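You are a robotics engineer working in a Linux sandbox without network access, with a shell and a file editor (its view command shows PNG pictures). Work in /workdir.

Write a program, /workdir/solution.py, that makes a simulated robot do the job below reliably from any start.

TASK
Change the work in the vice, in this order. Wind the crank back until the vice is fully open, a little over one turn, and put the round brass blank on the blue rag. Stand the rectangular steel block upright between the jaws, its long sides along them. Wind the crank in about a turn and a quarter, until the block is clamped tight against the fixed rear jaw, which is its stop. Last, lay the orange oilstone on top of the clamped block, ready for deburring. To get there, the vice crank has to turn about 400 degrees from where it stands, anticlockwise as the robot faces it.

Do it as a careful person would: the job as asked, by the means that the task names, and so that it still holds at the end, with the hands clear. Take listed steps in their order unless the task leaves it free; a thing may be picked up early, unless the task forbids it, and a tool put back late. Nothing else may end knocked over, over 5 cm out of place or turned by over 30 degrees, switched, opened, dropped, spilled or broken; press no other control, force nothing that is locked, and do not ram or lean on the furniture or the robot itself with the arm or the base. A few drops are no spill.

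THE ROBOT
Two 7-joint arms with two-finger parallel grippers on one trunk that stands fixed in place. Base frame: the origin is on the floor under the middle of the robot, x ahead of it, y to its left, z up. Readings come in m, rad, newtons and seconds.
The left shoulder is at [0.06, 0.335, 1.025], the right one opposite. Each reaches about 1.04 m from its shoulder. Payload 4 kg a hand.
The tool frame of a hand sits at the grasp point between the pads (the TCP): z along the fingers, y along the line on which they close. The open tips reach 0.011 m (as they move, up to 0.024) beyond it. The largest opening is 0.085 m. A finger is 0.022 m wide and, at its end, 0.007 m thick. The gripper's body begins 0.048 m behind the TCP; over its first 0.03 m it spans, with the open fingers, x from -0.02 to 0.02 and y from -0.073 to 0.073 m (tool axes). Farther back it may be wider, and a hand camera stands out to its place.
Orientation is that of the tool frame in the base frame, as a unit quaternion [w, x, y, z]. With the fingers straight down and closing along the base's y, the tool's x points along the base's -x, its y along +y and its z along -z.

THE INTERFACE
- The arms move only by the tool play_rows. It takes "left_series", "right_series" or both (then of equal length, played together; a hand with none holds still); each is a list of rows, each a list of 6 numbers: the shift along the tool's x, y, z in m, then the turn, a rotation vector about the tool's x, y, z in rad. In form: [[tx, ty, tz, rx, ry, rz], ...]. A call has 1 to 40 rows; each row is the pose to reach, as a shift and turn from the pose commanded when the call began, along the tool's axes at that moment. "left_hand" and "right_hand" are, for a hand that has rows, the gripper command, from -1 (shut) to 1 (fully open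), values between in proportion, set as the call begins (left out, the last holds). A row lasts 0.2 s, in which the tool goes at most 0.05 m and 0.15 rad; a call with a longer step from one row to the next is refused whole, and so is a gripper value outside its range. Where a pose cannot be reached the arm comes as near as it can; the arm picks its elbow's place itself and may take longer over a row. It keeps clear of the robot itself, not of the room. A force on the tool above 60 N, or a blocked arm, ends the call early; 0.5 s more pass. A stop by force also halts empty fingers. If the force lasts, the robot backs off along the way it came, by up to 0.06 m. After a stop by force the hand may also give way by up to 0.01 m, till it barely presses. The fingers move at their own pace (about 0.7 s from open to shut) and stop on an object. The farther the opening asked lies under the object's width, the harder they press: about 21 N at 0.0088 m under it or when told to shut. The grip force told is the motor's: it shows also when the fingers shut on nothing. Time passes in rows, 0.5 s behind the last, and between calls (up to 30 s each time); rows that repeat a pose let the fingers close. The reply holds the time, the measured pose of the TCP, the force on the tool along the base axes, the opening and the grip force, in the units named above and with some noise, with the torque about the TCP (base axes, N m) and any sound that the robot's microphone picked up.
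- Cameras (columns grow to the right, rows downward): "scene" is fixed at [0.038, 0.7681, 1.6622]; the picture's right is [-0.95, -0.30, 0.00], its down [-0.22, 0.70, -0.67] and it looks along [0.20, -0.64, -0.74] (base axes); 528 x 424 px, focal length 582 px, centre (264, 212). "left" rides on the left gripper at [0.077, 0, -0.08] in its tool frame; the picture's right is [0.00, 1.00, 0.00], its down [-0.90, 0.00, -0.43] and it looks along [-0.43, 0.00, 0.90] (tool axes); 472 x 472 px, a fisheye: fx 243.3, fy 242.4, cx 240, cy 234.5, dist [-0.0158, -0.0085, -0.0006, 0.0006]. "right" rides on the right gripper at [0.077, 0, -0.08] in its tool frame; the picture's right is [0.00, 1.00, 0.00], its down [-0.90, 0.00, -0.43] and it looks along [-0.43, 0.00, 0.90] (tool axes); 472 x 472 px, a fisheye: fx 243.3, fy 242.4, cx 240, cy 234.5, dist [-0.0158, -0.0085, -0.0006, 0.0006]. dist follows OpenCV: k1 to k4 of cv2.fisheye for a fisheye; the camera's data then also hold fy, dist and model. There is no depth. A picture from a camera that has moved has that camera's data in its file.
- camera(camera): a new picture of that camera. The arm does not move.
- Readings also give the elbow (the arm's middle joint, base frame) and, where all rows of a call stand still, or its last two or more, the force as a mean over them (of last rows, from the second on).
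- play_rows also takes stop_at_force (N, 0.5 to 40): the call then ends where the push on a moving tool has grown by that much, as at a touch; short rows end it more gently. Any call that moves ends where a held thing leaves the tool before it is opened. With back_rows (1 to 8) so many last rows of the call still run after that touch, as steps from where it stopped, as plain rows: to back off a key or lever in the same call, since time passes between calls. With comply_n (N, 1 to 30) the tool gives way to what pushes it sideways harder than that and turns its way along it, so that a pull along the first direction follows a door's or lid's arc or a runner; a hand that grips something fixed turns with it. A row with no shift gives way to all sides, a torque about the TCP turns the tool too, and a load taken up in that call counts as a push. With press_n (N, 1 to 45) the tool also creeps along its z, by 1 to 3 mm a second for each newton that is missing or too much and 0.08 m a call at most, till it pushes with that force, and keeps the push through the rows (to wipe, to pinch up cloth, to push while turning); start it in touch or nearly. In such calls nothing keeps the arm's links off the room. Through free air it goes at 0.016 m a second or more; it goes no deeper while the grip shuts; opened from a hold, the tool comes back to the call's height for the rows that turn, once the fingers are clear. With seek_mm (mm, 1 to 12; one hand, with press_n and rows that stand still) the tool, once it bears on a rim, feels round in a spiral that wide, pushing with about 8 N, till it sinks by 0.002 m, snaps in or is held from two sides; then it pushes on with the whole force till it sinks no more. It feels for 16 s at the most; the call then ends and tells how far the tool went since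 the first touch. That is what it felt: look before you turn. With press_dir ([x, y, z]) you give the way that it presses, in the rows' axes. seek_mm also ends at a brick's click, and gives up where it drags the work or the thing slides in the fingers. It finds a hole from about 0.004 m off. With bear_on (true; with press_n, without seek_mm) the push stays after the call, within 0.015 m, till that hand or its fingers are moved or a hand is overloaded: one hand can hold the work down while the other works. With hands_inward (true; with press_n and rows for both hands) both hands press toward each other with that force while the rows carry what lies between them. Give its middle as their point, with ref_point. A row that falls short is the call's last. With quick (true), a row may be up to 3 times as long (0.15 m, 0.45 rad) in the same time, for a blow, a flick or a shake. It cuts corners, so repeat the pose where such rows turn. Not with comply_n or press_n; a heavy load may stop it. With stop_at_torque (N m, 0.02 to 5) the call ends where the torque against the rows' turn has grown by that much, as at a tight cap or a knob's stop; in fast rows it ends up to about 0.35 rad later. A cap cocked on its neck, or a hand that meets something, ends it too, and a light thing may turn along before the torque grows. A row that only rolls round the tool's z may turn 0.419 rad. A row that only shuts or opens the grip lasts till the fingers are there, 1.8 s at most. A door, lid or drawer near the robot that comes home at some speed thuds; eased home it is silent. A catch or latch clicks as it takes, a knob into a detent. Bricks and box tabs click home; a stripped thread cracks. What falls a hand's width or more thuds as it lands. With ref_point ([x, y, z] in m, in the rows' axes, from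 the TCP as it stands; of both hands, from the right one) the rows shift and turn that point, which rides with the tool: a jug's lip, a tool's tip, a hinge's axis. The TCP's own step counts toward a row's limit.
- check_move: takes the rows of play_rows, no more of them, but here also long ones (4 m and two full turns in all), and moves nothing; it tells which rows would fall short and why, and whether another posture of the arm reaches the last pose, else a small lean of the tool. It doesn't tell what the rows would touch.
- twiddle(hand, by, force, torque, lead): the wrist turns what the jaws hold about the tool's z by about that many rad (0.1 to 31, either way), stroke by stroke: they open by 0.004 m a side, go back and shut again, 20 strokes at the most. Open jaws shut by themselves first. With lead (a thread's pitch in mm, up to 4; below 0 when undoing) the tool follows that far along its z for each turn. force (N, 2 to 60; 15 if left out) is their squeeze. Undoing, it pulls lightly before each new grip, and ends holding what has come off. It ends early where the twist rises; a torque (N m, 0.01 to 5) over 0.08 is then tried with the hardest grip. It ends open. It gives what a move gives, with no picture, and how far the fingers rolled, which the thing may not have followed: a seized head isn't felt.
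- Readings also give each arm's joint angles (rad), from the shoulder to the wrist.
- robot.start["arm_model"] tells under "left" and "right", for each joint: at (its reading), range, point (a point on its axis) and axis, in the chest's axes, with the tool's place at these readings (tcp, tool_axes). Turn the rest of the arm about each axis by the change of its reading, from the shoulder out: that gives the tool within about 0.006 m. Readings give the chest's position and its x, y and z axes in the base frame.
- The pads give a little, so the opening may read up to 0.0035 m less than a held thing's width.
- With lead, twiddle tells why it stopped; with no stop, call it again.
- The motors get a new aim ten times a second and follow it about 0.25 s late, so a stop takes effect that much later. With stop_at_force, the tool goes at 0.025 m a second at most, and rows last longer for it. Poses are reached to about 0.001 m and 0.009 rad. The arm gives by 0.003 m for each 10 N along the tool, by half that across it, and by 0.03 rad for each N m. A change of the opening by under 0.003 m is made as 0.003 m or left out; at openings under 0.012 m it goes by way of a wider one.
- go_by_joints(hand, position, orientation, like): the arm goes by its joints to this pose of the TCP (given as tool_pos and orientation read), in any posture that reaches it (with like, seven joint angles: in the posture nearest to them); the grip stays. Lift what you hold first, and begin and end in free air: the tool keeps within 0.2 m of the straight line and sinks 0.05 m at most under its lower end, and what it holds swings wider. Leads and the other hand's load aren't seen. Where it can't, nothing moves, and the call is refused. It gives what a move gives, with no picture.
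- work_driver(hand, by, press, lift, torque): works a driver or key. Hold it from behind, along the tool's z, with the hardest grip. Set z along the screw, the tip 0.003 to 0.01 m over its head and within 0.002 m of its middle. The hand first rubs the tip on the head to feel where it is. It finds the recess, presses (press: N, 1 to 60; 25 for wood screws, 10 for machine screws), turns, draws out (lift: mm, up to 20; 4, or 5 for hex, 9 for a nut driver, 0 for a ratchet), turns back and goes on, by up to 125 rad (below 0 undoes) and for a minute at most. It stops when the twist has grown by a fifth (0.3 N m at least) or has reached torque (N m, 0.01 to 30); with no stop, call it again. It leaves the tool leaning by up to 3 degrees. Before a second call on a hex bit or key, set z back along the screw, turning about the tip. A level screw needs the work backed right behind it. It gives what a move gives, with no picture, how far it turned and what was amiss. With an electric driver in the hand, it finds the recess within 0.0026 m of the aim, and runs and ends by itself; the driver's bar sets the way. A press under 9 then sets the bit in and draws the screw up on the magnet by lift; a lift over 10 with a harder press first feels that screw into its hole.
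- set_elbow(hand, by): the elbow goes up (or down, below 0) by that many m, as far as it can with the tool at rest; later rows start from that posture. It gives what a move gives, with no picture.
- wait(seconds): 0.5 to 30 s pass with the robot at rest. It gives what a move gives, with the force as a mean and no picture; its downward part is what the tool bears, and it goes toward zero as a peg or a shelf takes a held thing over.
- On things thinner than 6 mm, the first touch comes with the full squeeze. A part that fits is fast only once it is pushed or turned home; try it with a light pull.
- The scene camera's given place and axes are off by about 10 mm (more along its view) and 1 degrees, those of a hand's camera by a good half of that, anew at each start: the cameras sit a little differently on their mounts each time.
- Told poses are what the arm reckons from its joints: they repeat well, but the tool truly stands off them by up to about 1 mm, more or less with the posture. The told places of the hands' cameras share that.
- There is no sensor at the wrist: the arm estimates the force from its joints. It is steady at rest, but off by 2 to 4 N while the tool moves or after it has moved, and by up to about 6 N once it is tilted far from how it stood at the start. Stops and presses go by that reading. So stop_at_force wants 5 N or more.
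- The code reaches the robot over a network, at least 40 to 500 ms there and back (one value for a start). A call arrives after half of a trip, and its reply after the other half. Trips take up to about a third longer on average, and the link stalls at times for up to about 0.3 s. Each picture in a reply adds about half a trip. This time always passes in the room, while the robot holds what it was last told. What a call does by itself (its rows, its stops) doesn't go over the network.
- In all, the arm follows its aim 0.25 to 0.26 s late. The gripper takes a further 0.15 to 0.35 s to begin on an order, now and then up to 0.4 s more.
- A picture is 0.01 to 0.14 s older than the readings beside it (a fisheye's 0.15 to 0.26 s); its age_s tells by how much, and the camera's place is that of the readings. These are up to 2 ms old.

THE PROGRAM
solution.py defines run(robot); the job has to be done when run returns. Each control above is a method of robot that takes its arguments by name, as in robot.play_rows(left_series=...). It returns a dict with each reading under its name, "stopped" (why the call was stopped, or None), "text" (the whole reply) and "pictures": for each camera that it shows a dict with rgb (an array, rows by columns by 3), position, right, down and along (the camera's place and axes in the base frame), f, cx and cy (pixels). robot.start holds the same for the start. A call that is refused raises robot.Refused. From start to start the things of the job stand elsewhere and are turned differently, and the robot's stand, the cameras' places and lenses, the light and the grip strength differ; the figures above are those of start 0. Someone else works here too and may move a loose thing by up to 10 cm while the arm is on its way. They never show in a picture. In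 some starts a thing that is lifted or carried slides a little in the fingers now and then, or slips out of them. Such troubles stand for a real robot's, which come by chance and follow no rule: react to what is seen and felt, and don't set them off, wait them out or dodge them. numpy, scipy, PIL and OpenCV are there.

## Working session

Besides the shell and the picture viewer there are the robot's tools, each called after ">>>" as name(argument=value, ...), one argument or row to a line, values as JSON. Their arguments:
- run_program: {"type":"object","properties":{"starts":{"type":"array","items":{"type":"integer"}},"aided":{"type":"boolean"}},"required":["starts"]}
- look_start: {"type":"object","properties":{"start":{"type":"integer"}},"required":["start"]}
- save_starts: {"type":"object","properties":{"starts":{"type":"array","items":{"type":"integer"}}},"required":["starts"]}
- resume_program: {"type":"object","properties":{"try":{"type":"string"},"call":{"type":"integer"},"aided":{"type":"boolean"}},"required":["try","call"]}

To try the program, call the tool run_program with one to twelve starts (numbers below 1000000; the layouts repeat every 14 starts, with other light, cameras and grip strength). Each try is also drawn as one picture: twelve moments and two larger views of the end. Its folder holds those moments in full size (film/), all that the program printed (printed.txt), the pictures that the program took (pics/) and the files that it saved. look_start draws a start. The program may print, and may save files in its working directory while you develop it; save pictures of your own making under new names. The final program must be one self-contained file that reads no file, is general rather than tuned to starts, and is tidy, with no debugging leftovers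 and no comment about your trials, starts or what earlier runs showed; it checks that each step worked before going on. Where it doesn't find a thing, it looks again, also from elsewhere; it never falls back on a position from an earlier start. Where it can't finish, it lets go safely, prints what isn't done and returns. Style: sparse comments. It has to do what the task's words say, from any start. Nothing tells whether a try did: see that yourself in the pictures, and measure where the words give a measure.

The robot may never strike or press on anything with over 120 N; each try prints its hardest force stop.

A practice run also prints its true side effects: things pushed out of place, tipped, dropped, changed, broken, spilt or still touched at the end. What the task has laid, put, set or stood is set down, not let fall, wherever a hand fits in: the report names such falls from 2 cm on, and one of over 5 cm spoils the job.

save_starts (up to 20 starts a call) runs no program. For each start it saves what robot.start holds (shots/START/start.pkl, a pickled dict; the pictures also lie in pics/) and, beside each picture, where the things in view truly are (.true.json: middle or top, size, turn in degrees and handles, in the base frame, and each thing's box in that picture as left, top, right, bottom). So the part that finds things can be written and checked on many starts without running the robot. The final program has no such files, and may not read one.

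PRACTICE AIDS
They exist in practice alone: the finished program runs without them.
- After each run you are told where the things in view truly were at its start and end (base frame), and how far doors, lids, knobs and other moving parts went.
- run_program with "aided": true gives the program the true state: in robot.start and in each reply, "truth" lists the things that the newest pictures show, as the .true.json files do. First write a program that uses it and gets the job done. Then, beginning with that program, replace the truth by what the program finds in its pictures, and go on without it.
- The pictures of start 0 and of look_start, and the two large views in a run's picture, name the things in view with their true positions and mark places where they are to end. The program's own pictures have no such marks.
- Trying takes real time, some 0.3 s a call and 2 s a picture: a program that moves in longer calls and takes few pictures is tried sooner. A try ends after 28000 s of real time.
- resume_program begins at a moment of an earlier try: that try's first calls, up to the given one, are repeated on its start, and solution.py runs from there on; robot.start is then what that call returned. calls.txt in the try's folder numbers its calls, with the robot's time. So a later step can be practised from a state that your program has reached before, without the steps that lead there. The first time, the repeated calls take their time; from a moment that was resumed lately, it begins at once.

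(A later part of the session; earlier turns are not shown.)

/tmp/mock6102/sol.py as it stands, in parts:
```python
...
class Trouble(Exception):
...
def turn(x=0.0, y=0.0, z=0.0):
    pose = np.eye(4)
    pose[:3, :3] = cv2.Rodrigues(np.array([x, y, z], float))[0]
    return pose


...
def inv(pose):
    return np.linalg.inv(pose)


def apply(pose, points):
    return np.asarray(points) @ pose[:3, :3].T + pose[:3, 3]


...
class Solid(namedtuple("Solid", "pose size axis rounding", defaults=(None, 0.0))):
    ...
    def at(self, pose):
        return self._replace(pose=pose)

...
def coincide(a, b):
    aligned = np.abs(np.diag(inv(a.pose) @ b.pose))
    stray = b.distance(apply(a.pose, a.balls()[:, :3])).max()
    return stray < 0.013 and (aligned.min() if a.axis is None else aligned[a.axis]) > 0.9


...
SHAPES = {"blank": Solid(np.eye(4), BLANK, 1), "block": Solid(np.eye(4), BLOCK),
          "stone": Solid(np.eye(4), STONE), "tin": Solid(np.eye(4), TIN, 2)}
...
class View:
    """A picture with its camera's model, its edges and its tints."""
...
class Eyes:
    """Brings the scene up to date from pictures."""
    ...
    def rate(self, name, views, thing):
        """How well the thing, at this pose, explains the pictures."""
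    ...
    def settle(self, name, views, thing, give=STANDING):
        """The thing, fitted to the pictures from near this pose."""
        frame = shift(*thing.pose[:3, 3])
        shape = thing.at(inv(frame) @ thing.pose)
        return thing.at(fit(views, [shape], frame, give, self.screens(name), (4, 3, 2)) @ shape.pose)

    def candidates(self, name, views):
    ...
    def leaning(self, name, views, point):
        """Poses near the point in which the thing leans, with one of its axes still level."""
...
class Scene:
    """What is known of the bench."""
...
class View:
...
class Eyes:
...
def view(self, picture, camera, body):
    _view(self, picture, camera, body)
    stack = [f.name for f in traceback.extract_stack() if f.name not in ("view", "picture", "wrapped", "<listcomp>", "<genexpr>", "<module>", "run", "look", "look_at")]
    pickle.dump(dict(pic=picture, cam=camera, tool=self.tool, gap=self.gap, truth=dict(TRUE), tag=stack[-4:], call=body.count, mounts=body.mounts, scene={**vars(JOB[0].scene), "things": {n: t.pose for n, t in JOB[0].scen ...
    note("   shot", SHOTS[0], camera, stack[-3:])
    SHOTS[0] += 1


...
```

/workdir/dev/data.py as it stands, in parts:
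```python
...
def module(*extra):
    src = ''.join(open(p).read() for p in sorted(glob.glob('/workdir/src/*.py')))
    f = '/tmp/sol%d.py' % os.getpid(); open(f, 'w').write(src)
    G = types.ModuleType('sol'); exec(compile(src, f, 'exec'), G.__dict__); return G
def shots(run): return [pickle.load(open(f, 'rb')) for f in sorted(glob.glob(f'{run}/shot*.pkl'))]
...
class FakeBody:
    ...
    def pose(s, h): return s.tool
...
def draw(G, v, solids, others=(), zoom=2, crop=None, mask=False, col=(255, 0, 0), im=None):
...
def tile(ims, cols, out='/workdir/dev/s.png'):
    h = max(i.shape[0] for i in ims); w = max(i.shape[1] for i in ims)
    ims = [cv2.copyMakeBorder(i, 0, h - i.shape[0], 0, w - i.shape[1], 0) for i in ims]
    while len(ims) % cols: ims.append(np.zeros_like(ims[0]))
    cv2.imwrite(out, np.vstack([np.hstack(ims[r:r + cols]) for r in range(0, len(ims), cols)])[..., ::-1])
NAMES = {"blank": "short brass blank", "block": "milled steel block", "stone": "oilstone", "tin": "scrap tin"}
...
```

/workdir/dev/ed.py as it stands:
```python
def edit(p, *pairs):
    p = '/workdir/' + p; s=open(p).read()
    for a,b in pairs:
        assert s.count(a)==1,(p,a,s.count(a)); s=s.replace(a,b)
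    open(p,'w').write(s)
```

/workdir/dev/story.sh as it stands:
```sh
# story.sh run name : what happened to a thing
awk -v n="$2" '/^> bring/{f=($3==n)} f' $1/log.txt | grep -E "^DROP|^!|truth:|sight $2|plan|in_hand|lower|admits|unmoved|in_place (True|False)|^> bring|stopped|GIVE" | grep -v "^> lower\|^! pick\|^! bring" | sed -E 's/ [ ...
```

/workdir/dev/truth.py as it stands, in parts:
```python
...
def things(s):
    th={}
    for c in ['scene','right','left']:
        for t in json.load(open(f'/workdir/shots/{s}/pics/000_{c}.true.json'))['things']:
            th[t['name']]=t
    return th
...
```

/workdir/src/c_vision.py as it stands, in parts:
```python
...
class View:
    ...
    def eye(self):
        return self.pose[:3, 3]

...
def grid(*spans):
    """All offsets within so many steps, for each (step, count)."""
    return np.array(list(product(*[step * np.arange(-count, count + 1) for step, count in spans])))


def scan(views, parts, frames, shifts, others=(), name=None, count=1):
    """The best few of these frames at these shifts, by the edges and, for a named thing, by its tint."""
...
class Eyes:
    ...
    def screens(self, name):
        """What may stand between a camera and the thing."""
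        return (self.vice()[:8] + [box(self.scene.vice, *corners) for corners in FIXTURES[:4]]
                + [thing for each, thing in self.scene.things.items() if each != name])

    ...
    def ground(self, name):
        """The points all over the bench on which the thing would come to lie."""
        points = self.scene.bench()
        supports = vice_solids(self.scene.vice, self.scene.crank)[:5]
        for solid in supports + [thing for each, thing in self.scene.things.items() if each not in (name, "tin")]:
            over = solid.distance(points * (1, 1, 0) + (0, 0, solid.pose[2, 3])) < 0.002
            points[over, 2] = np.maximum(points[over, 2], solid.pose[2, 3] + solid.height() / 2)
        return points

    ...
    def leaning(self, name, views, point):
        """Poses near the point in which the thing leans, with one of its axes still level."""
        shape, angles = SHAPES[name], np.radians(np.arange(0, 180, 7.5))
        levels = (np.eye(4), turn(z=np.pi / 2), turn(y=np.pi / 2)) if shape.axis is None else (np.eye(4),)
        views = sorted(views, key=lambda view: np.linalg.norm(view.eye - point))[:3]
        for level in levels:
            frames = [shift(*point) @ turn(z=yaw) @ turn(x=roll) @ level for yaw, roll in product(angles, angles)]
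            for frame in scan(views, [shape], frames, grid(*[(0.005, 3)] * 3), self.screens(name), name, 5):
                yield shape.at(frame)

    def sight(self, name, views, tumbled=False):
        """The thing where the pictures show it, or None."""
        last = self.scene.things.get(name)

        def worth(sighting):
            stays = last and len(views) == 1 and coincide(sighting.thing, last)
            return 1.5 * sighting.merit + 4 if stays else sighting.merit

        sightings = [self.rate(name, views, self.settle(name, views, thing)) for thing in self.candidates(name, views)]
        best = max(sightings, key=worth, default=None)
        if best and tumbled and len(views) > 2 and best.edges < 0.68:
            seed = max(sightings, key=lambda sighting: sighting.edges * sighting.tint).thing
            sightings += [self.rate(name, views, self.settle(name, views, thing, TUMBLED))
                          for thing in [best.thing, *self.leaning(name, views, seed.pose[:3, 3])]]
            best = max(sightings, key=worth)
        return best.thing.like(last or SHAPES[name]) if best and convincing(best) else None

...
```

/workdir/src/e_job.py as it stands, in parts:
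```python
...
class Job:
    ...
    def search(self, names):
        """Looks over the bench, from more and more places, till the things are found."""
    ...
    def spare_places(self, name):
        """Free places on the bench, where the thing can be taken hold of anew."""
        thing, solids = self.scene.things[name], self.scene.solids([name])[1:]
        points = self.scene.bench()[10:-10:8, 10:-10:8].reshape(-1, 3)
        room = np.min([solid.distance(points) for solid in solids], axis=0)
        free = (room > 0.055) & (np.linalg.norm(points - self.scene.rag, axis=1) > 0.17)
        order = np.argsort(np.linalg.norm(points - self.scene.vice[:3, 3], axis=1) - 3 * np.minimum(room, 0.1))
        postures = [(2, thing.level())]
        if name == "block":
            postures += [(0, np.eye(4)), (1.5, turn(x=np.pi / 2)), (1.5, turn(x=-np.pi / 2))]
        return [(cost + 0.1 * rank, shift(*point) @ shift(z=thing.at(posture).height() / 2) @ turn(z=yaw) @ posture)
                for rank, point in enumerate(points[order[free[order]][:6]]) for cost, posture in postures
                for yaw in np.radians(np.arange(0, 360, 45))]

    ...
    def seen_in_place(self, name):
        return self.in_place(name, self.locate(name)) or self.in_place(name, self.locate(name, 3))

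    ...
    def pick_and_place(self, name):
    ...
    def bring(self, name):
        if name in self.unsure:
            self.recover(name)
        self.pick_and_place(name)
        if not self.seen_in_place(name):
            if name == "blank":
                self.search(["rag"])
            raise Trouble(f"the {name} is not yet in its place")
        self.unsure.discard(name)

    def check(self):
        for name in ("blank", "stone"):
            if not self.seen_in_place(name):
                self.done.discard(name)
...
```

```bash
cd /workdir && echo 42; bash dev/story.sh runs/016_start42 stone | head -14; echo 45; bash dev/story.sh runs/016_start45 stone | head -20; echo 46; bash dev/story.sh runs/016_start46 block
```

```text
42
> bring stone
   plan right 0.028 open 0.04 tilt [0. 0.] dz 0.0155 way 22 cost 0.88
   sight stone 1 [76, -100, 12] yaw -0 zz 1.00 ERR [-0.5, 1.3, -0.4] 0.8 m 33 e 0.64 t 0.94
   plan right 0.028 open 0.052 tilt [0. 0.] dz 0.0155 way 22 cost 0.91
   sight stone 1 [76, -100, 12] yaw -1 zz 1.00 ERR [-1.3, 1.4, -0.4] 0.3 m 23 e 0.60 t 0.91
   unmoved True
   truth: oilstone [0.429, 0.07, 0.872] 0.0 -> [0.41, 0.092, 1.012] -18.0 0
DROP stone 10 22 [ 58. -77. 153.]
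   truth: oilstone [0.41, 0.092, 1.012] -18.0 -> [0.332, -0.215, 0.423] 15.0 100
   truth: oilstone [0.332, -0.215, 0.423] 15.0 -> [0.308, -0.265, 0.014] -76.0 90
> bring stone
   sight stone 3 None None
   sight stone 4 None None
   sight stone 3 None None
45
> bring stone
   plan right 0.028 open 0.052 tilt [22. 20.] dz 0.0195 way 40 cost 2.82
   sight stone 1 [398, -47, 12] yaw 105 zz 1.00 ERR [-0.6, 0.2, 0.1] -0.1 m 47 e 0.67 t 0.94
   plan right 0.028 open 0.052 tilt [22. 20.] dz 0.0195 way 41 cost 2.82
   sight stone 1 [398, -46, 12] yaw 105 zz 1.00 ERR [-0.5, 1.4, 0.1] 0.1 m 40 e 0.63 t 0.91
   unmoved True
   truth: oilstone [0.655, -0.409, 0.874] 57.0 -> [0.605, -0.333, 0.969] 57.0 8
DROP stone 10 41 [311. -29. 107.]
   truth: oilstone [0.605, -0.333, 0.969] 57.0 -> [0.604, -0.323, 0.932] 58.0 0
> bring stone
   sight stone 3 None None
   sight stone 4 None None
   sight stone 3 None None
   sight stone 4 None None
   sight stone 5 None None
   sight stone 6 None None
   sight stone 7 None None
! search the stone is not to be seen
! locate the stone is not to be seen
> bring stone
46
> bring block
   plan right 0.04 open 0.064 tilt [9. 0.] dz 0.0351 way 14 cost 1.44
   sight block 1 [167, 96, 30] yaw -61 zz 1.00 ERR [-0.4, 0.0, 0.3] -0.6 m 41 e 0.69 t 0.91
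   plan right 0.04 open 0.064 tilt [9. 0.] dz 0.0351 way 14 cost 1.44
   sight block 1 [167, 95, 30] yaw -60 zz 1.00 ERR [-0.9, -0.9, 0.3] -0.2 m 16 e 0.50 t 0.68
   unmoved True
   truth: block [0.67, -0.035, 0.89] -60.0 -> [0.588, -0.082, 1.001] -75.0 3
DROP block 9 14 [ 85.  48. 145.]
   truth: block [0.588, -0.082, 1.001] -75.0 -> [0.499, 0.086, 0.89] 165.0 180
> bring block
   sight block 3 [-4, 217, 30] yaw -15 zz 1.00 ERR [-0.6, -0.1, 0.3] 0.2 m 131 e 0.80 t 0.98
   sight block 3 [-4, 216, 30] yaw -15 zz 1.00 ERR [-0.5, -1.0, 0.3] -0.1 m 144 e 0.73 t 0.98
   plan None
   plan None
   plan None
   plan None
   plan right 0.04 open 0.064 tilt [0. 0.] dz 0.0212 way 12 cost 0.00
   sight block 1 [-4, 217, 30] yaw -15 zz -1.00 ERR [-0.5, -0.1, 0.3] -0.1 m 55 e 0.78 t 0.96
   plan None
   plan None
   plan None
   plan None
   plan right 0.04 open 0.064 tilt [0. 0.] dz 0.0212 way 13 cost 0.00
   sight block 1 [-4, 217, 30] yaw -16 zz -1.00 ERR [-1.0, 0.5, 0.3] -0.6 m 24 e 0.53 t 0.95
   unmoved True
   truth: block [0.499, 0.086, 0.89] 165.0 -> [0.647, -0.048, 0.916] 135.0 180
   in_hand kept [145, 82, 56] yaw -45 zz -1.00 ERR [-0.5, 0.5, 0.0] -0.0
   admits True
   truth: block [0.648, -0.049, 0.916] 135.0 -> [0.647, -0.049, 0.921] 135.0 180
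   truth: block [0.647, -0.049, 0.921] 135.0 -> [0.647, -0.049, 0.9] 135.0 180
   truth: block [0.647, -0.049, 0.9] 135.0 -> [0.648, -0.049, 0.89] 135.0 180
298 805.4  {'right': 36, 'stop_at_force': 12} p [0.6472, -0.0488, 0.9114] F [0.3, -0.3, -6.8] gap 0.04 34.1 STOP 14 (right hand): the force 
   lower True
   sight block 1 [146, 82, 30] yaw -45 zz -1.00 ERR [-0.2, 0.2, 0.3] 0.0 m 27 e 0.72 t 0.85
   in_place False
   sight block 3 [145, 81, 29] yaw -45 zz -1.00 ERR [-0.8, -0.4, -0.3] -0.1 m 90 e 0.67 t 0.86
   in_place False
> bring block
   sight block 3 [145, 81, 30] yaw -45 zz -1.00 ERR [-0.8, -0.3, 0.3] 0.1 m 112 e 0.70 t 0.91
   plan None
   plan None
   plan None
   plan None
   plan right 0.04 open 0.064 tilt [0. 0.] dz 0.0212 way 3 cost 0.39
   sight block 1 [145, 81, 30] yaw -45 zz -1.00 ERR [-0.7, -0.3, 0.3] 0.1 m 33 e 0.61 t 0.92
   plan None
   plan None
   plan None
   plan None
   plan right 0.04 open 0.064 tilt [0. 0.] dz 0.0212 way 3 cost 0.39
   sight block 1 None None
   unmoved True
   truth: block [0.648, -0.049, 0.89] 135.0 -> [0.647, -0.048, 0.918] 135.0 180
   in_hand kept [145, 82, 58] yaw -45 zz -1.00 ERR [-0.1, 0.2, 0.0] 0.1
   admits True
   truth: block [0.647, -0.049, 0.918] 135.0 -> [0.648, -0.048, 0.898] 135.0 180
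   truth: block [0.648, -0.048, 0.898] 135.0 -> [0.648, -0.049, 0.89] 135.0 180
351 1003.2  {'right': 36, 'stop_at_force': 12} p [0.6541, -0.0554, 0.9112] F [0.3, 0.0, -7.1] gap 0.04 34.3 STOP 13 (right hand): the force 
   lower True
   sight block 1 [145, 82, 30] yaw -45 zz -1.00 ERR [-1.0, 0.3, 0.3] 0.3 m 34 e 0.79 t 0.95
   in_place False
   sight block 3 [145, 82, 30] yaw -45 zz -1.00 ERR [-0.6, -0.2, 0.3] 0.4 m 122 e 0.76 t 0.94
   in_place False
> bring block
   sight block 3 [145, 82, 30] yaw -45 zz -1.00 ERR [-1.0, -0.1, 0.3] -0.2 m 101 e 0.70 t 0.90
   plan None
   plan None
   plan None
   plan None
   plan right 0.04 open 0.064 tilt [0. 0.] dz 0.0212 way 3 cost 0.39
   sight block 1 [145, 83, 30] yaw -45 zz -1.00 ERR [-0.5, 1.0, 0.3] 0.2 m 48 e 0.73 t 0.95
   plan None
   plan None
   plan None
   plan None
   plan right 0.04 open 0.064 tilt [0. 0.] dz 0.0212 way 3 cost 0.39
   sight block 1 None None
   unmoved True
   truth: block [0.648, -0.048, 0.89] 135.0 -> [0.649, -0.049, 0.918] 135.0 180
   in_hand kept [145, 82, 58] yaw -45 zz -1.00 ERR [-0.6, -0.1, 0.4] -0.1
   admits True
   truth: block [0.648, -0.049, 0.919] 135.0 -> [0.648, -0.048, 0.898] 135.0 180
   truth: block [0.648, -0.048, 0.898] 135.0 -> [0.648, -0.049, 0.89] 135.0 180
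405 1182.9  {'right': 36, 'stop_at_force': 12} p [0.6532, -0.0547, 0.9117] F [0.4, 0.5, -7.6] gap 0.04 34.0 STOP 12 (right hand): the force 
   lower True
   sight block 1 [146, 82, 30] yaw -45 zz -1.00 ERR [-0.4, 0.5, 0.5] -0.2 m 28 e 0.74 t 0.85
   in_place False
   sight block 3 [145, 82, 29] yaw -45 zz -1.00 ERR [-0.5, 0.0, -0.5] -0.3 m 96 e 0.68 t 0.88
   in_place False
> bring block
   sight block 3 [145, 82, 30] yaw -45 zz -1.00 ERR [-0.9, 0.2, 0.3] -0.3 m 102 e 0.70 t 0.90
   plan right 0.04 open 0.064 tilt [0. 0.] dz 0.0352 way 15 cost 0.54
   sight block 1 [145, 82, 30] yaw -45 zz 1.00 ERR [-0.5, 0.7, 0.3] -0.1 m 46 e 0.71 t 0.95
   plan right 0.04 open 0.064 tilt [0. 0.] dz 0.0352 way 15 cost 0.54
   sight block 1 [145, 83, 30] yaw -45 zz 1.00 ERR [-0.5, 1.4, 0.3] -0.5 m 25 e 0.54 t 0.95
   unmoved True
   truth: block [0.648, -0.048, 0.89] 135.0 -> [0.502, -0.131, 0.999] 90.0 180
   in_hand [0.8, 0.0, -1.8] pitch -0.2 [0, 0, 141] yaw -90 zz 1.00 ERR [-0.9, -0.1, 3.1] 0.2
   admits True
   truth: block [0.503, -0.131, 0.997] 90.0 -> [0.503, -0.13, 0.94] 90.0 180
   truth: block [0.503, -0.13, 0.94] 90.0 -> [0.503, -0.13, 0.935] 90.0 180
460 1342.1  {'right': 36, 'stop_at_force': 12} p [0.5022, -0.1302, 0.9711] F [-0.6, 0.2, -9.9] gap 0.04 33.7 STOP 10 (right hand): the force
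   lower True
   sight block 1 [1, 0, 77] yaw -90 zz 1.00 ERR [-0.2, -0.6, 2.7] -0.5 m 36 e 0.81 t 0.95
   in_place True
512 1474.0  {'left': 13, 'stop_at_force': 22} p [0.3272, -0.1974, 0.8879] F [1.2, -1.4, 2.3] gap 0.0192 34.2 STOP 13 (left hand): the force 
   sight block 1 [4, 0, 75] yaw -90 zz 1.00 ERR [1.0, -0.3, 0.3] -0.1 m 38 e 0.83 t 0.96
   in_place True
```

```bash
cd /workdir && echo 43; bash dev/story.sh runs/016_start43 block; echo 46; bash dev/story.sh runs/016_start46 blank
```

```text
43
> bring block
   plan right 0.04 open 0.064 tilt [0. 0.] dz 0.0352 way 15 cost 0.54
   sight block 1 [196, 63, 30] yaw 79 zz 1.00 ERR [0.3, 0.6, 0.7] 0.2 m 45 e 0.75 t 0.85
   plan right 0.04 open 0.064 tilt [0. 0.] dz 0.0352 way 15 cost 0.54
   sight block 1 [196, 64, 30] yaw 79 zz 1.00 ERR [0.3, 0.9, 0.7] -0.0 m 39 e 0.68 t 0.86
   unmoved True
   truth: block [0.623, -0.223, 0.89] 34.0 -> [0.539, -0.18, 1.002] 39.0 0
DROP block 9 15 [107.  34. 143.]
   truth: block [0.539, -0.18, 1.002] 39.0 -> [0.536, -0.197, 0.886] 46.0 103
> bring block
   sight block 3 [117, 19, 24] yaw 90 zz 0.21 ERR [0.7, -0.2, -1.3] -0.6 m 74 e 0.67 t 0.92
   sight block 3 [116, 19, 26] yaw 90 zz 0.20 ERR [0.4, -0.6, 1.1] -0.7 m 115 e 0.70 t 0.91
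   plan None
   plan right 0.07 open 0.085 tilt [20. 58.] dz 0.021 way 25 cost 2.32
   sight block 1 [116, 19, 26] yaw 90 zz 0.20 ERR [-0.5, -0.5, 1.1] -0.7 m 28 e 0.71 t 0.92
   plan None
   plan right 0.07 open 0.085 tilt [20. 58.] dz 0.021 way 25 cost 2.32
   sight block 1 [116, 19, 26] yaw 91 zz 0.20 ERR [-0.5, -0.0, 1.1] -0.1 m 12 e 0.49 t 0.94
   unmoved True
   truth: block [0.536, -0.198, 0.886] 45.0 -> [0.516, -0.259, 0.917] -45.0 179
   in_hand [0.8, 0.0, -1.2] pitch 0.4 [145, -39, 58] yaw 0 zz 1.00 ERR [0.8, -2.3, 1.2] 0.1
   admits True
   truth: block [0.517, -0.257, 0.918] -45.0 -> [0.517, -0.256, 0.899] -45.0 178
   truth: block [0.517, -0.256, 0.899] -45.0 -> [0.516, -0.257, 0.891] -45.0 178
214 610.0  {'right': 36, 'stop_at_force': 12} p [0.5022, -0.2716, 0.8977] F [-4.5, -1.0, -1.3] gap 0.07 40.4 STOP 10 (right hand): the force
   lower True
   sight block 1 [144, -36, 31] yaw 0 zz 1.00 ERR [-0.0, 1.2, 0.9] 0.2 m 36 e 0.81 t 0.96
   in_place False
   sight block 3 [144, -37, 30] yaw 0 zz 1.00 ERR [0.0, 0.5, -0.3] 0.2 m 127 e 0.77 t 0.95
   in_place False
> bring block
   sight block 3 [144, -36, 30] yaw 0 zz 1.00 ERR [-0.2, 1.0, -0.3] 0.4 m 111 e 0.72 t 0.93
   plan None
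   plan right 0.07 open 0.085 tilt [50. 40.] dz 0.0127 way 17 cost 3.24
   sight block 1 [145, -38, 30] yaw 0 zz -1.00 ERR [0.2, -1.2, -0.3] 0.4 m 58 e 0.79 t 0.95
   plan None
   plan right 0.07 open 0.085 tilt [50. 40.] dz 0.0127 way 17 cost 3.24
   sight block 1 [144, -39, 30] yaw 0 zz -1.00 ERR [0.0, -1.8, -0.3] 0.2 m 25 e 0.74 t 0.96
   unmoved True
   truth: block [0.516, -0.257, 0.89] -45.0 -> [0.487, -0.286, 0.932] -45.0 90
   in_hand [0.6, 0.0, -1.4] pitch -1.2 [145, -76, 73] yaw 0 zz 0.02 ERR [0.6, 2.2, 3.1] 0.1
   admits True
   truth: block [0.486, -0.287, 0.932] -45.0 -> [0.485, -0.288, 0.886] -45.0 91
   truth: block [0.485, -0.288, 0.886] -45.0 -> [0.486, -0.288, 0.88] -45.0 90
273 781.5  {'right': 36, 'stop_at_force': 12} p [0.4956, -0.2785, 0.8865] F [2.1, -3.1, -10.5] gap 0.07 40.7 STOP 9 (right hand): the force 
   lower True
   sight block 1 [146, -80, 22] yaw 0 zz 0.02 ERR [0.4, 0.2, 2.8] 0.1 m 37 e 0.85 t 0.93
   in_place False
   sight block 3 [145, -80, 20] yaw 0 zz -0.00 ERR [0.2, 0.3, 0.7] 0.1 m 127 e 0.77 t 0.96
   in_place False
> bring block
   sight block 3 [145, -80, 20] yaw 0 zz -0.00 ERR [0.2, 0.3, 0.7] 0.2 m 128 e 0.78 t 0.95
   plan right 0.07 open 0.085 tilt [30. 60.] dz 0.0039 way 24 cost 3.14
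   sight block 1 [145, -80, 20] yaw -0 zz -0.00 ERR [0.2, -0.3, 0.7] -0.0 m 49 e 0.78 t 0.94
   plan right 0.07 open 0.085 tilt [30. 60.] dz 0.0039 way 24 cost 3.14
   sight block 1 [145, -81, 20] yaw 0 zz -0.00 ERR [-0.2, -1.2, 0.7] 0.1 m 14 e 0.54 t 0.95
   unmoved True
   truth: block [0.486, -0.288, 0.88] -45.0 -> [0.439, -0.128, 0.999] -135.0 1
   in_hand [0.2, 0.0, -1.3] pitch 1.4 [1, -1, 139] yaw -90 zz 1.00 ERR [2.5, -0.2, 1.2] 0.3
   admits False
   truth: block [0.44, -0.128, 0.999] -135.0 -> [0.439, -0.127, 0.944] -135.0 0
   truth: block [0.439, -0.127, 0.944] -135.0 -> [0.44, -0.127, 0.935] -135.0 0
322 906.8  {'right': 36, 'stop_at_force': 12} p [0.4433, -0.1307, 0.9541] F [-5.1, -1.9, -5.2] gap 0.07 40.2 STOP 10 (right hand): the force
   lower True
   sight block 1 [-1, 2, 75] yaw -91 zz 1.00 ERR [0.3, 0.8, 0.7] -0.7 m 31 e 0.76 t 0.92
   in_place True
370 1028.5  {'right': 9, 'stop_at_force': 22} p [0.2719, -0.0505, 0.8852] F [0.4, -1.2, -0.3] gap 0.0196 40.4 STOP 9 (right hand): the force
374 1034.9  {'right': 5, 'stop_at_force': 22} p [0.273, -0.0495, 0.8837] F [1.1, -2.3, -1.2] gap 0.0196 41.0 STOP 5 (right hand): the force 
   sight block 1 [4, 2, 75] yaw -90 zz 1.00 ERR [0.6, 0.4, 0.7] 0.0 m 33 e 0.76 t 0.95
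   in_place True
46
> bring blank
   plan left 0.05 open 0.074 tilt [0. 0.] dz 0.0096 way 17 cost 0.00
   sight blank 1 [6, 24, 65] yaw -0 zz 1.00 ERR [2.9, 0.3, 0.3] -0.3 m 19 e 0.64 t 0.73
   plan left 0.05 open 0.074 tilt [0. 0.] dz 0.0096 way 18 cost 0.00
   sight blank 1 [6, 24, 65] yaw 0 zz 1.00 ERR [3.1, 0.8, 0.3] 0.2 m 12 e 0.65 t 0.59
   unmoved True
   truth: blank [0.505, -0.107, 0.925] 180.0 -> [0.505, -0.106, 0.961] -180.0 90
DROP blank 3 18 [  6.  24. 101.]
   truth: blank [0.505, -0.106, 0.961] -180.0 -> [0.476, 0.037, 0.88] -176.0 90
   truth: blue rag [0.516, 0.13, 0.863] None -> [0.514, 0.137, 0.865] None None
   truth: blank [0.476, 0.037, 0.88] -176.0 -> [0.465, 0.037, 0.88] 4.0 90
> bring blank
   sight blank 3 [-36, 168, 20] yaw 2 zz 1.00 ERR [1.7, 0.2, 0.3] -2.0 m 54 e 0.71 t 0.72
   sight blank 3 [-36, 167, 18] yaw 4 zz 1.00 ERR [1.4, -0.8, -1.7] -0.5 m 80 e 0.74 t 0.77
   plan left 0.05 open 0.074 tilt [1. 0.] dz 0.0096 way 8 cost 0.03
   sight blank 1 [-35, 167, 20] yaw 3 zz 1.00 ERR [2.0, -0.6, 0.3] -1.1 m 19 e 0.69 t 0.62
   plan left 0.05 open 0.074 tilt [0. 0.] dz 0.0096 way 8 cost 0.00
   sight blank 1 [-35, 168, 20] yaw 4 zz 1.00 ERR [2.4, 0.4, 0.3] 0.0 m 18 e 0.61 t 0.77
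   unmoved True
   truth: blank [0.465, 0.035, 0.88] 3.0 -> [0.511, 0.129, 0.91] 32.0 91
   truth: blue rag [0.514, 0.137, 0.865] None -> [0.521, 0.158, 0.87] None None
   in_hand [0.9, -0.0, -1.1] pitch 0.0 [9, 262, 51] yaw 30 zz 1.00 ERR [0.3, 1.3, 1.0] -2.1
   admits True
   truth: blank [0.512, 0.13, 0.909] 32.0 -> [0.513, 0.13, 0.89] 31.0 91
   truth: blue rag [0.521, 0.158, 0.87] None -> [0.521, 0.158, 0.867] None None
   truth: blank [0.513, 0.13, 0.89] 31.0 -> [0.513, 0.13, 0.885] 32.0 91
158 405.4  {'left': 36, 'stop_at_force': 7} p [0.514, 0.1316, 0.8946] F [0.3, 1.7, 2.1] gap 0.0521 33.9 STOP 9 (left hand): the force on the
   lower True
   truth: blank [0.51, 0.128, 0.885] 30.0 -> [0.504, 0.125, 0.885] 31.0 91
   truth: blank [0.504, 0.125, 0.885] 31.0 -> [0.5, 0.121, 0.885] 32.0 93
   sight blank 1 [-2, 251, 20] yaw 29 zz 1.00 ERR [0.7, -0.5, -3.7] -3.0 m 23 e 0.76 t 0.66
   in_place False
   truth: blank [0.5, 0.121, 0.884] 32.0 -> [0.494, 0.114, 0.884] 32.0 98
   truth: blank [0.494, 0.114, 0.884] 32.0 -> [0.483, 0.108, 0.883] 30.0 96
   truth: blank [0.483, 0.108, 0.883] 30.0 -> [0.472, 0.102, 0.882] 28.0 95
   truth: blank [0.472, 0.102, 0.882] 28.0 -> [0.41, 0.061, 0.88] -145.0 90
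   sight blank 3 None None
   sight blank 4 None None
   sight blank 3 [-93, 191, 20] yaw 36 zz 1.00 ERR [-0.6, -0.5, 0.3] 0.9 m 27 e 0.72 t 0.46
   in_place False
> bring blank
   sight blank 3 [-92, 191, 20] yaw 34 zz 1.00 ERR [0.4, -0.7, 0.3] -1.0 m 76 e 0.71 t 0.79
   plan left 0.05 open 0.074 tilt [0. 0.] dz 0.0096 way 11 cost 0.00
   sight blank 1 [-91, 192, 20] yaw 35 zz 1.00 ERR [0.8, 0.0, 0.3] -0.5 m 24 e 0.74 t 0.71
   plan left 0.05 open 0.074 tilt [0. 0.] dz 0.0096 way 11 cost 0.00
   sight blank 1 [-91, 192, 20] yaw 33 zz 1.00 ERR [1.1, 0.5, 0.3] -1.9 m 16 e 0.59 t 0.75
   unmoved True
   truth: blank [0.41, 0.061, 0.88] -145.0 -> [0.547, 0.166, 0.91] -120.0 90
   in_hand [-1.1, -0.0, -0.1] pitch 0.0 [45, 298, 51] yaw 60 zz 1.00 ERR [1.8, 1.6, 1.4] -0.3
   admits True
   truth: blank [0.546, 0.165, 0.911] -120.0 -> [0.546, 0.164, 0.89] -120.0 90
   truth: blank [0.546, 0.164, 0.89] -120.0 -> [0.547, 0.165, 0.884] -120.0 90
224 556.5  {'left': 36, 'stop_at_force': 7} p [0.5472, 0.1653, 0.8942] F [0.1, 0.1, -2.3] gap 0.0499 33.3 STOP 9 (left hand): the force on t
   lower True
   truth: blank [0.547, 0.165, 0.884] -120.0 -> [0.552, 0.174, 0.882] -121.0 90
   sight blank 1 [51, 305, 20] yaw 59 zz 1.00 ERR [1.0, 0.0, -1.7] 0.2 m 29 e 0.78 t 0.77
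   in_place True
```

```bash
cd /workdir/dev && cat data.py t_lean.py t_find.py | cut -c1-220
```

```text
import pickle, glob, sys, types, numpy as np, cv2, os
sys.path.insert(0, '/workdir/dev')
def module(*extra):
    src = ''.join(open(p).read() for p in sorted(glob.glob('/workdir/src/*.py')))
    f = '/tmp/sol%d.py' % os.getpid(); open(f, 'w').write(src)
    G = types.ModuleType('sol'); exec(compile(src, f, 'exec'), G.__dict__); return G
def shots(run): return [pickle.load(open(f, 'rb')) for f in sorted(glob.glob(f'{run}/shot*.pkl'))]
RUNS = sorted(glob.glob('/workdir/runs/010_*') + glob.glob('/workdir/runs/011_*'))
def true_vice(G, truth):
    j = truth['vice jaws']; return G.shift(j['top'][0], j['top'][1], 0.86) @ G.turn(z=np.radians(j['yaw'] + 90))
class FakeBody:
    def __init__(s): s.mounts = {c: np.zeros(6) for c in ('left', 'right', 'scene')}
    def pose(s, h): return s.tool
    def gap(s, h): return s.g
def views_of(G, run, body=None):
    body = body or FakeBody(); out = []
    for s in shots(run):
        body.tool, body.g = s['tool'], s['gap']; v = G.View(s['pic'], s['cam'], body); v.shot = s; out.append(v)
    return out, body
def draw(G, v, solids, others=(), zoom=2, crop=None, mask=False, col=(255, 0, 0), im=None):
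    if im is None:
        im = v.rgb.copy()
        if mask: im[v.clear < 0.5] += (0, 60, 0)
        im = cv2.resize(im.clip(0, 255).astype(np.uint8), None, fx=zoom, fy=zoom, interpolation=cv2.INTER_CUBIC)
    if solids:
        for p in (v.project(v.outline(solids, others)[0]) + 0.5) * zoom - 0.5:
            if np.abs(p).max() < 5000: cv2.circle(im, (int(round(p[0])), int(round(p[1]))), 1, col, -1)
    return im if crop is None else im[int(crop[0] * zoom):int(crop[1] * zoom), int(crop[2] * zoom):int(crop[3] * zoom)]
def tile(ims, cols, out='/workdir/dev/s.png'):
    h = max(i.shape[0] for i in ims); w = max(i.shape[1] for i in ims)
    ims = [cv2.copyMakeBorder(i, 0, h - i.shape[0], 0, w - i.shape[1], 0) for i in ims]
    while len(ims) % cols: ims.append(np.zeros_like(ims[0]))
    cv2.imwrite(out, np.vstack([np.hstack(ims[r:r + cols]) for r in range(0, len(ims), cols)])[..., ::-1])
NAMES = {"blank": "short brass blank", "block": "milled steel block", "stone": "oilstone", "tin": "scrap tin"}
def true_solid(G, truth, name):
    t = truth.get(NAMES[name])
    if t is None: return None
    pose = G.shift(*t["centre"]) @ G.turn(z=np.radians(t["yaw"]))
    return G.Solid(pose, *{"blank": (G.BLANK, 1), "tin": (G.TIN, 2), "block": (G.BLOCK,), "stone": (G.STONE,)}[name])
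def calibrated(G, r):
    V, body = views_of(G, r); m, F = pickle.load(open('/workdir/dev/mounts.pkl', 'rb'))[r]
    for h in G.HANDS: body.mounts[h][:] = m[h]
    return V, body, F
def crank_of(v): return np.radians(v.shot['truth']['vice crank']['now'])
from data import *
import time
G=module()
def case(run,name,idx,review=True):
    S=shots('/workdir/runs/'+run); b=FakeBody(); b.mounts=S[idx[0]]['mounts']; V=[]
    for i in idx:
        s=S[i]; b.tool,b.g=s['tool'],s['gap']; V.append(G.View(s['pic'],s['cam'],b))
    sc=G.Scene(); d=S[idx[0]]['scene']; sc.vice,sc.crank,sc.rag=d['vice'],d['crank'],d['rag']; sc.things={n:G.SHAPES[n].at(p) for n,p in d['things'].items()}
    E=G.Eyes(sc); t0=time.time()
    if review: E.review(set(G.SHAPES)-{name}-{'block':{'blank'},'stone':{'blank','block'}}.get(name,set()),V)
    t1=time.time(); th=E.sight(name,V,True); t=S[idx[-1]]['truth'][NAMES[name]]
    if th:
        r=E.rate(name,V,th); ax=1 if name=='blank' else 2
        print(run,name,'err',((th.pose[:3,3]-t['centre'])*1e3).round(1),'tilt %.0f true %s'%(np.degrees(np.arccos(np.clip(th.pose[2,ax],-1,1))),t['tilt']),'m %.0f e %.2f t %.2f'%(r.merit,r.edges,r.tint),'%.0f+%.0fs'%(t1-
    else: print(run,name,None,'true tilt',t['tilt'],flush=True)
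    return draw(G,V[0],[th] if th else [],zoom=1.5,crop=(100,400,90,390))
if __name__=='__main__':
    ims=[case(r,n,list(map(int,i.split(',')))) for r,n,i in (a.split(':') for a in sys.argv[2:])]
    tile(ims,len(ims),sys.argv[1])
from data import *
import time
G=module(); part=int(sys.argv[1]); rows=[]
def err(G,a,b):
    E=G.inv(b.pose)@a.pose; ang=np.degrees(np.arccos(min(1,np.abs(np.diag(E)[:3]).min() if a.axis is None else abs(E[a.axis,a.axis]))))
    return np.linalg.norm(E[:3,3])*1e3,ang
for r in RUNS[part::2]:
    V,body,F=calibrated(G,r); sc=G.Scene(); sc.vice=F; eyes=G.Eyes(sc)
    jobs=[(n,list(range(3,16)),'stock') for n in NAMES]
    for i,v in enumerate(V[16:],16):
        tr=v.shot['truth']; tag=v.shot['tag'][-1]
        if v.gap<0.05 or (tag=='pick_and_place' and V[i-1].shot['tag'][-1]==tag): continue
        for n in ('blank','block','stone'):
            s=true_solid(G,tr,n)
            if np.linalg.norm(s.pose[:3,3]-v.tool[:3,3])<0.2 and np.linalg.norm(v.project(s.pose[:3,3])-(240,220))<(90 if tag!='pick_and_place' else 140) and not (n=='block' and tr['oilstone']['centre'][2]>0.95) and (tag
    for n,idx,tag in jobs:
        W=[V[i] for i in idx]
        if tag=='stock':
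            s=true_solid(G,W[-1].shot['truth'],n); W=sorted(W,key=lambda v:np.linalg.norm(v.project(s.pose[:3,3])-(240,170)))[:3]
        tr=V[idx[-1]].shot['truth']; sc.crank=crank_of(V[idx[-1]]); th={k:true_solid(G,tr,k) for k in NAMES}; sc.things={k:s for k,s in th.items() if s}
        oth=eyes.screens(n); t=time.time(); mer=lambda c:(lambda q:(q.merit,q.edges,q.tint))(eyes.rate(n,W,c)); C=[(mer(c),err(G,c,th[n]),c) for c in eyes.candidates(n,W)]
        base=G.shift(*th[n].pose[:3,3]); tf=th[n].at(G.fit(W,[th[n].at(G.inv(base)@th[n].pose)],base,G.STANDING,oth)@G.inv(base)@th[n].pose)
        rows.append(dict(run=r,name=n,idx=[V.index(v) for v in W],tag=tag,true=(mer(tf),err(G,tf,th[n])),c=[(m,e,c.pose) for m,e,c in C],t=time.time()-t,dist=np.linalg.norm(th[n].pose[:3,3]-W[0].tool[:3,3])))
pickle.dump(rows,open('/tmp/find%d.pkl'%part,'wb'))
```

```bash
cd /workdir && for s in 44 47 48 49; do echo "== $s"; for n in blank block stone; do bash dev/story.sh runs/016_start$s $n | grep -A1 -E "^DROP|left the" | cut -c1-120 | grep -v "^--"; done; done; grep -h "left the tool" runs/01[1-6]*/log.txt | cut -c1-170
```

```text
== 44
DROP blank 6 17 [  4.  60. 131.]
   truth: blank [0.449, -0.054, 0.99] 136.0 -> [0.488, -0.038, 0.88] -47.0 90
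DROP block 7 17 [146.  56. 132.]
   truth: block [0.548, -0.158, 0.991] -15.0 -> [0.523, -0.151, 0.89] 15.0 0
DROP stone 5 22 [130. -89.  77.]
   truth: oilstone [0.433, -0.248, 0.936] -40.0 -> [0.434, -0.248, 0.872] -39.0 0
== 47
DROP blank 4 17 [  2.  24. 117.]
   truth: blank [0.494, -0.078, 0.972] 135.0 -> [0.606, 0.04, 0.882] 131.0 92
DROP block 5 15 [180.  68.  93.]
   truth: block [0.65, -0.172, 0.954] 106.0 -> [0.623, -0.172, 0.9] 90.0 20
DROP stone 6 16 [101.  85.  97.]
   truth: oilstone [0.606, -0.106, 0.958] -134.0 -> [0.67, -0.139, 0.872] -97.0 180
== 48
DROP blank 6 17 [  4.  60. 131.]
   truth: blank [0.486, -0.089, 0.991] 137.0 -> [0.598, 0.029, 0.882] 152.0 90
DROP block 8 16 [141.  23. 137.]
   truth: block [0.556, -0.212, 0.996] -85.0 -> [0.519, -0.274, 0.895] 149.0 90
DROP stone 4 15 [184. -42.  58.]
   truth: oilstone [0.54, -0.288, 0.918] -124.0 -> [0.532, -0.276, 0.872] -120.0 0
== 49
DROP blank 4 17 [  2.  24. 117.]
   truth: blank [0.404, 0.293, 0.976] 180.0 -> [0.394, 0.483, 0.89] 148.0 64
175 461.7  {'left': 9} p [0.5642, 0.3238, 0.9991] F [-1.0, -0.7, 0.3] gap 0.0207 1.4 STOP 6 (left hand): the held thing 
> bring block
210 578.6  {'left': 14} p [0.5696, 0.3263, 0.9902] F [-0.6, -0.3, -1.4] gap 0.0 2.0 STOP 5 (left hand): the held thing l
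! convey the block is not in the fingers
DROP stone 4 15 [183. -58.  58.]
   truth: oilstone [0.587, 0.211, 0.918] 91.0 -> [0.547, 0.216, 0.872] 79.0 0
374 1031.8  {'left': 15} p [0.4796, 0.2422, 1.009] F [-0.9, -1.9, -0.6] gap 0.0 22.3 STOP 10 (left hand): the held thing
! convey the stone is not in the fingers
213 470.5 play_rows {'right_series': 15} p [0.55, 0.0762, 0.9506] F [-1.2, -0.2, -0.6] gap 0.0 crank 459.4 stopped in row 5 (right hand): the held thing left the tool; th
126 239.5 play_rows {'right_series': 16} p [0.526, -0.1401, 1.016] F [-2.1, -0.2, -0.5] gap 0.0012 crank 0.6 stopped in row 10 (right hand): the held thing left the tool;
258 709.6  {'left': 12} p [0.3522, 0.2826, 1.014] F [0.2, -1.8, 1.2] gap 0.0 17.2 crank 0.9 stopped in row 7 (left hand): the held thing left the tool; the comman 
156 353.2  {'right': 13} p [0.5361, -0.1523, 1.0405] F [0.2, -0.9, 0.0] gap 0.0243 1.4 crank 0.8 stopped in row 8 (right hand): the held thing left the tool; the comma 
227 580.3  {'left': 17} p [0.5422, 0.1909, 0.9841] F [-0.7, -1.0, 2.1] gap 0.0 16.0 crank 0.5 stopped in row 7 (left hand): the held thing left the tool; the comman 
263 588.2  {'right': 12} p [0.6028, -0.1535, 0.9865] F [0.6, 0.8, 1.2] gap 0.0 17.6 crank 459.1 stopped in row 7 (right hand): the held thing left the tool; the comma ['s
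284 628.7  {'right': 16} p [0.5897, -0.1031, 1.0087] F [0.9, 1.0, -0.3] gap 0.0 17.7 crank 459.1 stopped in row 11 (right hand): the held thing left the tool; the comm ['
133 309.6  {'left': 4} p [0.3554, 0.1935, 0.9836] F [0.1, 1.3, 0.2] gap 0.0156 1.5 crank -0.0 stopped in row 4 (left hand): the held thing left the tool; the comman 
175 461.7  {'left': 9} p [0.5642, 0.3238, 0.9991] F [-1.0, -0.7, 0.3] gap 0.0207 1.4 crank 0.4 stopped in row 6 (left hand): the held thing left the tool; the comman 
210 578.6  {'left': 14} p [0.5696, 0.3263, 0.9902] F [-0.6, -0.3, -1.4] gap 0.0 2.0 crank 0.4 stopped in row 5 (left hand): the held thing left the tool; the comman 
374 1031.8  {'left': 15} p [0.4796, 0.2422, 1.009] F [-0.9, -1.9, -0.6] gap 0.0 22.3 crank 458.2 stopped in row 10 (left hand): the held thing left the tool; the comma 
```

```bash
cd /workdir/dev && export OMP_NUM_THREADS=1 OPENBLAS_NUM_THREADS=1 && cat > /tmp/dbg.py <<'EOF'
import sys; sys.path.insert(0,'/workdir/dev')
from data import *
import time
G=module()
def setup(run,idx):
    S=shots('/workdir/runs/'+run); b=FakeBody(); b.mounts=S[idx[0]]['mounts']; V=[]
    for i in idx:
        s=S[i]; b.tool,b.g=s['tool'],s['gap']; V.append(G.View(s['pic'],s['cam'],b))
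    sc=G.Scene(); d=S[idx[0]]['scene']; sc.vice,sc.crank,sc.rag=d['vice'],d['crank'],d['rag']; sc.things={n:G.SHAPES[n].at(p) for n,p in d['things'].items()}
    return S,V,sc,G.Eyes(sc)
if __name__=='__main__':
  ims=[]
  for a in sys.argv[1:]:
    run,name,i=a.split(':'); idx=list(map(int,i.split(',')))
    S,V,sc,E=setup(run,idx); t=S[idx[-1]]['truth'][NAMES[name]]; c=np.array(t['centre'])
    print(run,'true',(G.apply(G.inv(sc.vice),c)*1e3).round(),t['yaw'],t['tilt'],'last',(G.apply(G.inv(sc.vice),sc.things[name].pose[:3,3])*1e3).round())
    sg=[E.rate(name,V,E.settle(name,V,th)) for th in E.candidates(name,V)]
    for key in (lambda s:s.merit, lambda s:s.edges*s.tint):
        for s in sorted(sg,key=key)[::-1][:2]: print('  seed',((s.thing.pose[:3,3]-c)*1e3).round(),'m %.0f e %.2f t %.2f'%(s.merit,s.edges,s.tint))
    t0=time.time(); L=[E.rate(name,V,E.settle(name,V,th,G.TUMBLED)) for th in E.leaning(name,V,c)]
    for s in sorted(L,key=lambda s:-s.edges)[:3]: print('  lean',((s.thing.pose[:3,3]-c)*1e3).round(),'m %.0f e %.2f t %.2f'%(s.merit,s.edges,s.tint),'%.0fs'%(time.time()-t0))
    b=max(L,key=lambda s:s.edges)
    ims+=[draw(G,v,[b.thing],zoom=1.3,crop=(100,400,90,390)) for v in V[:3]]
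  tile(ims,3,'/tmp/a.png')
EOF
python3 /tmp/dbg.py 015_start35:block:24,25,26 015_start40:block:24,25,26
```

```text
015_start35 true [-5.  7. 97.] 90.0 54 last [  0.   0. 139.]
  seed [ 354. -148.  -62.] m -0 e 0.31 t 0.86
  seed [ 18.   1. -22.] m -0 e 0.34 t 0.87
  seed [190. 247. -62.] m -49 e 0.41 t 0.91
  seed [ -1.   8. -32.] m -3 e 0.42 t 0.87
  lean [-0.  1. -1.] m 116 e 0.71 t 0.87 20s
  lean [-1.  3. -3.] m 61 e 0.54 t 0.87 20s
  lean [ 2.  1. -3.] m 56 e 0.53 t 0.87 20s
015_start40 true [-6.  6. 97.] -90.0 56 last [  0.  -0. 133.]
  seed [  4.   4. -32.] m 3 e 0.35 t 0.86
  seed [ 349. -149.  -62.] m 0 e 0.31 t 0.87
  seed [191. 242. -62.] m -47 e 0.46 t 0.90
  seed [191. 246. -62.] m -48 e 0.44 t 0.91
  lean [ 0. -1. -0.] m 111 e 0.70 t 0.87 20s
  lean [ 1. -1.  0.] m 103 e 0.67 t 0.87 20s
  lean [-1. -1. -0.] m 94 e 0.64 t 0.87 20s
```

View /tmp/a.png

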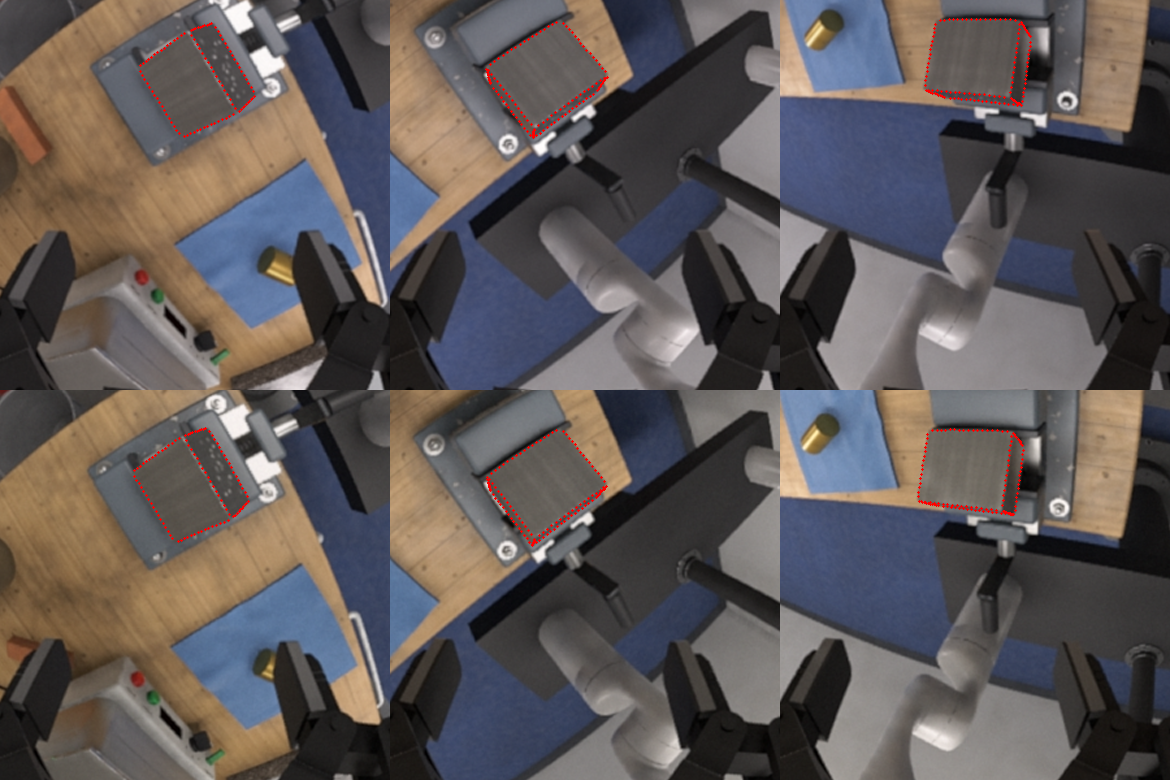

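```bash
cd /workdir/dev && export OMP_NUM_THREADS=1 OPENBLAS_NUM_THREADS=1 && python3 - <<'EOF'
from ed import edit
edit('src/c_vision.py',
('if each not in (name, "tin")]:','if each != name]:'),
('''            for frame in scan(views, [shape], frames, grid(*[(0.005, 3)] * 3), self.screens(name), name, 5):
''','''            for frame in scan(views, [shape], frames, shifts, self.screens(name), name, 5):
'''),
('''        views = sorted(views, key=lambda view: np.linalg.norm(view.eye - point))[:3]
''','''        views = sorted(views, key=lambda view: np.linalg.norm(view.eye - point))[:3]
        shifts = grid((0.005, 3), (0.005, 3), (0.006, 4)) + (0, 0, 0.012)
'''),
('''key=lambda sighting: sighting.edges * sighting.tint).thing''','''key=lambda each: each.edges * each.tint + min(each.merit, 0) / 200).thing'''))
edit('src/e_job.py',
('''            postures += [(0, np.eye(4)), (1.5, turn(x=np.pi / 2)), (1.5, turn(x=-np.pi / 2))]
''','''            postures += [(0, np.eye(4))] + [(1.5, turn(*way * np.pi / 2)) for way in np.r_[np.eye(2), -np.eye(2)]]
'''),
('''        self.pick_and_place(name)
        if not self.seen_in_place(name):
            if name == "blank":
                self.search(["rag"])
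            raise Trouble(f"the {name} is not yet in its place")
        self.unsure.discard(name)
''','''        self.pick_and_place(name)
        released = self.scene.things[name]
        arrived = self.seen_in_place(name)
        if arrived or coincide(self.scene.things[name], released):
            self.unsure.discard(name)
        if not arrived:
            if name == "blank":
                self.search(["rag"])
            raise Trouble(f"the {name} is not yet in its place")
'''))
EOF
python3 t_lean.py /tmp/a.png 015_start35:block:24,25,26 015_start40:block:24,25,26 015_start28:blank:16,17,18 015_start29:blank:16,17,18 015_start33:block:25,26,27 > /tmp/l1.txt 2>&1 &
grep -n "shot" ../runs/016_start45/log.txt | tail -52 | head -12 | cut -c1-100; wait; cat /tmp/l1.txt
```

```text
332:   shot 34 right ['bring', 'recover', 'find_top']
338:   shot 35 right ['bring', 'pick_and_place', 'hover']
347:   shot 36 right ['bring', 'pick_and_place', 'take']
356:   shot 37 right ['pick_and_place', 'convey', 'convey']
375:   shot 38 right ['bring', 'seen_in_place', 'locate']
459:   shot 39 right ['clamp', 'seen_in_place', 'locate']
470:   shot 40 right ['bring', 'pick_and_place', 'hover']
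479:   shot 41 right ['bring', 'pick_and_place', 'take']
499:   shot 42 right ['bring', 'recover', 'locate']
503:   shot 43 right ['bring', 'recover', 'locate']
510:   shot 44 right ['bring', 'recover', 'locate']
517:   shot 45 right ['bring', 'recover', 'locate']
015_start35 block err [-0.3  0.6 -0.5] tilt 55 true 54 m 116 e 0.71 t 0.87 4+31s
015_start40 block err [ 0.2 -1.  -0.2] tilt 57 true 56 m 112 e 0.70 t 0.87 4+30s
015_start28 blank err [-1.2  1.1 -1.5] tilt 108 true 71 m 76 e 0.77 t 0.90 16+9s
015_start29 blank err [0.8 0.3 0.4] tilt 90 true 90 m 43 e 0.68 t 0.60 14+2s
015_start33 block err [ 0.8 -2.3 -2.1] tilt 85 true 94 m 63 e 0.64 t 0.91 5+34s
```

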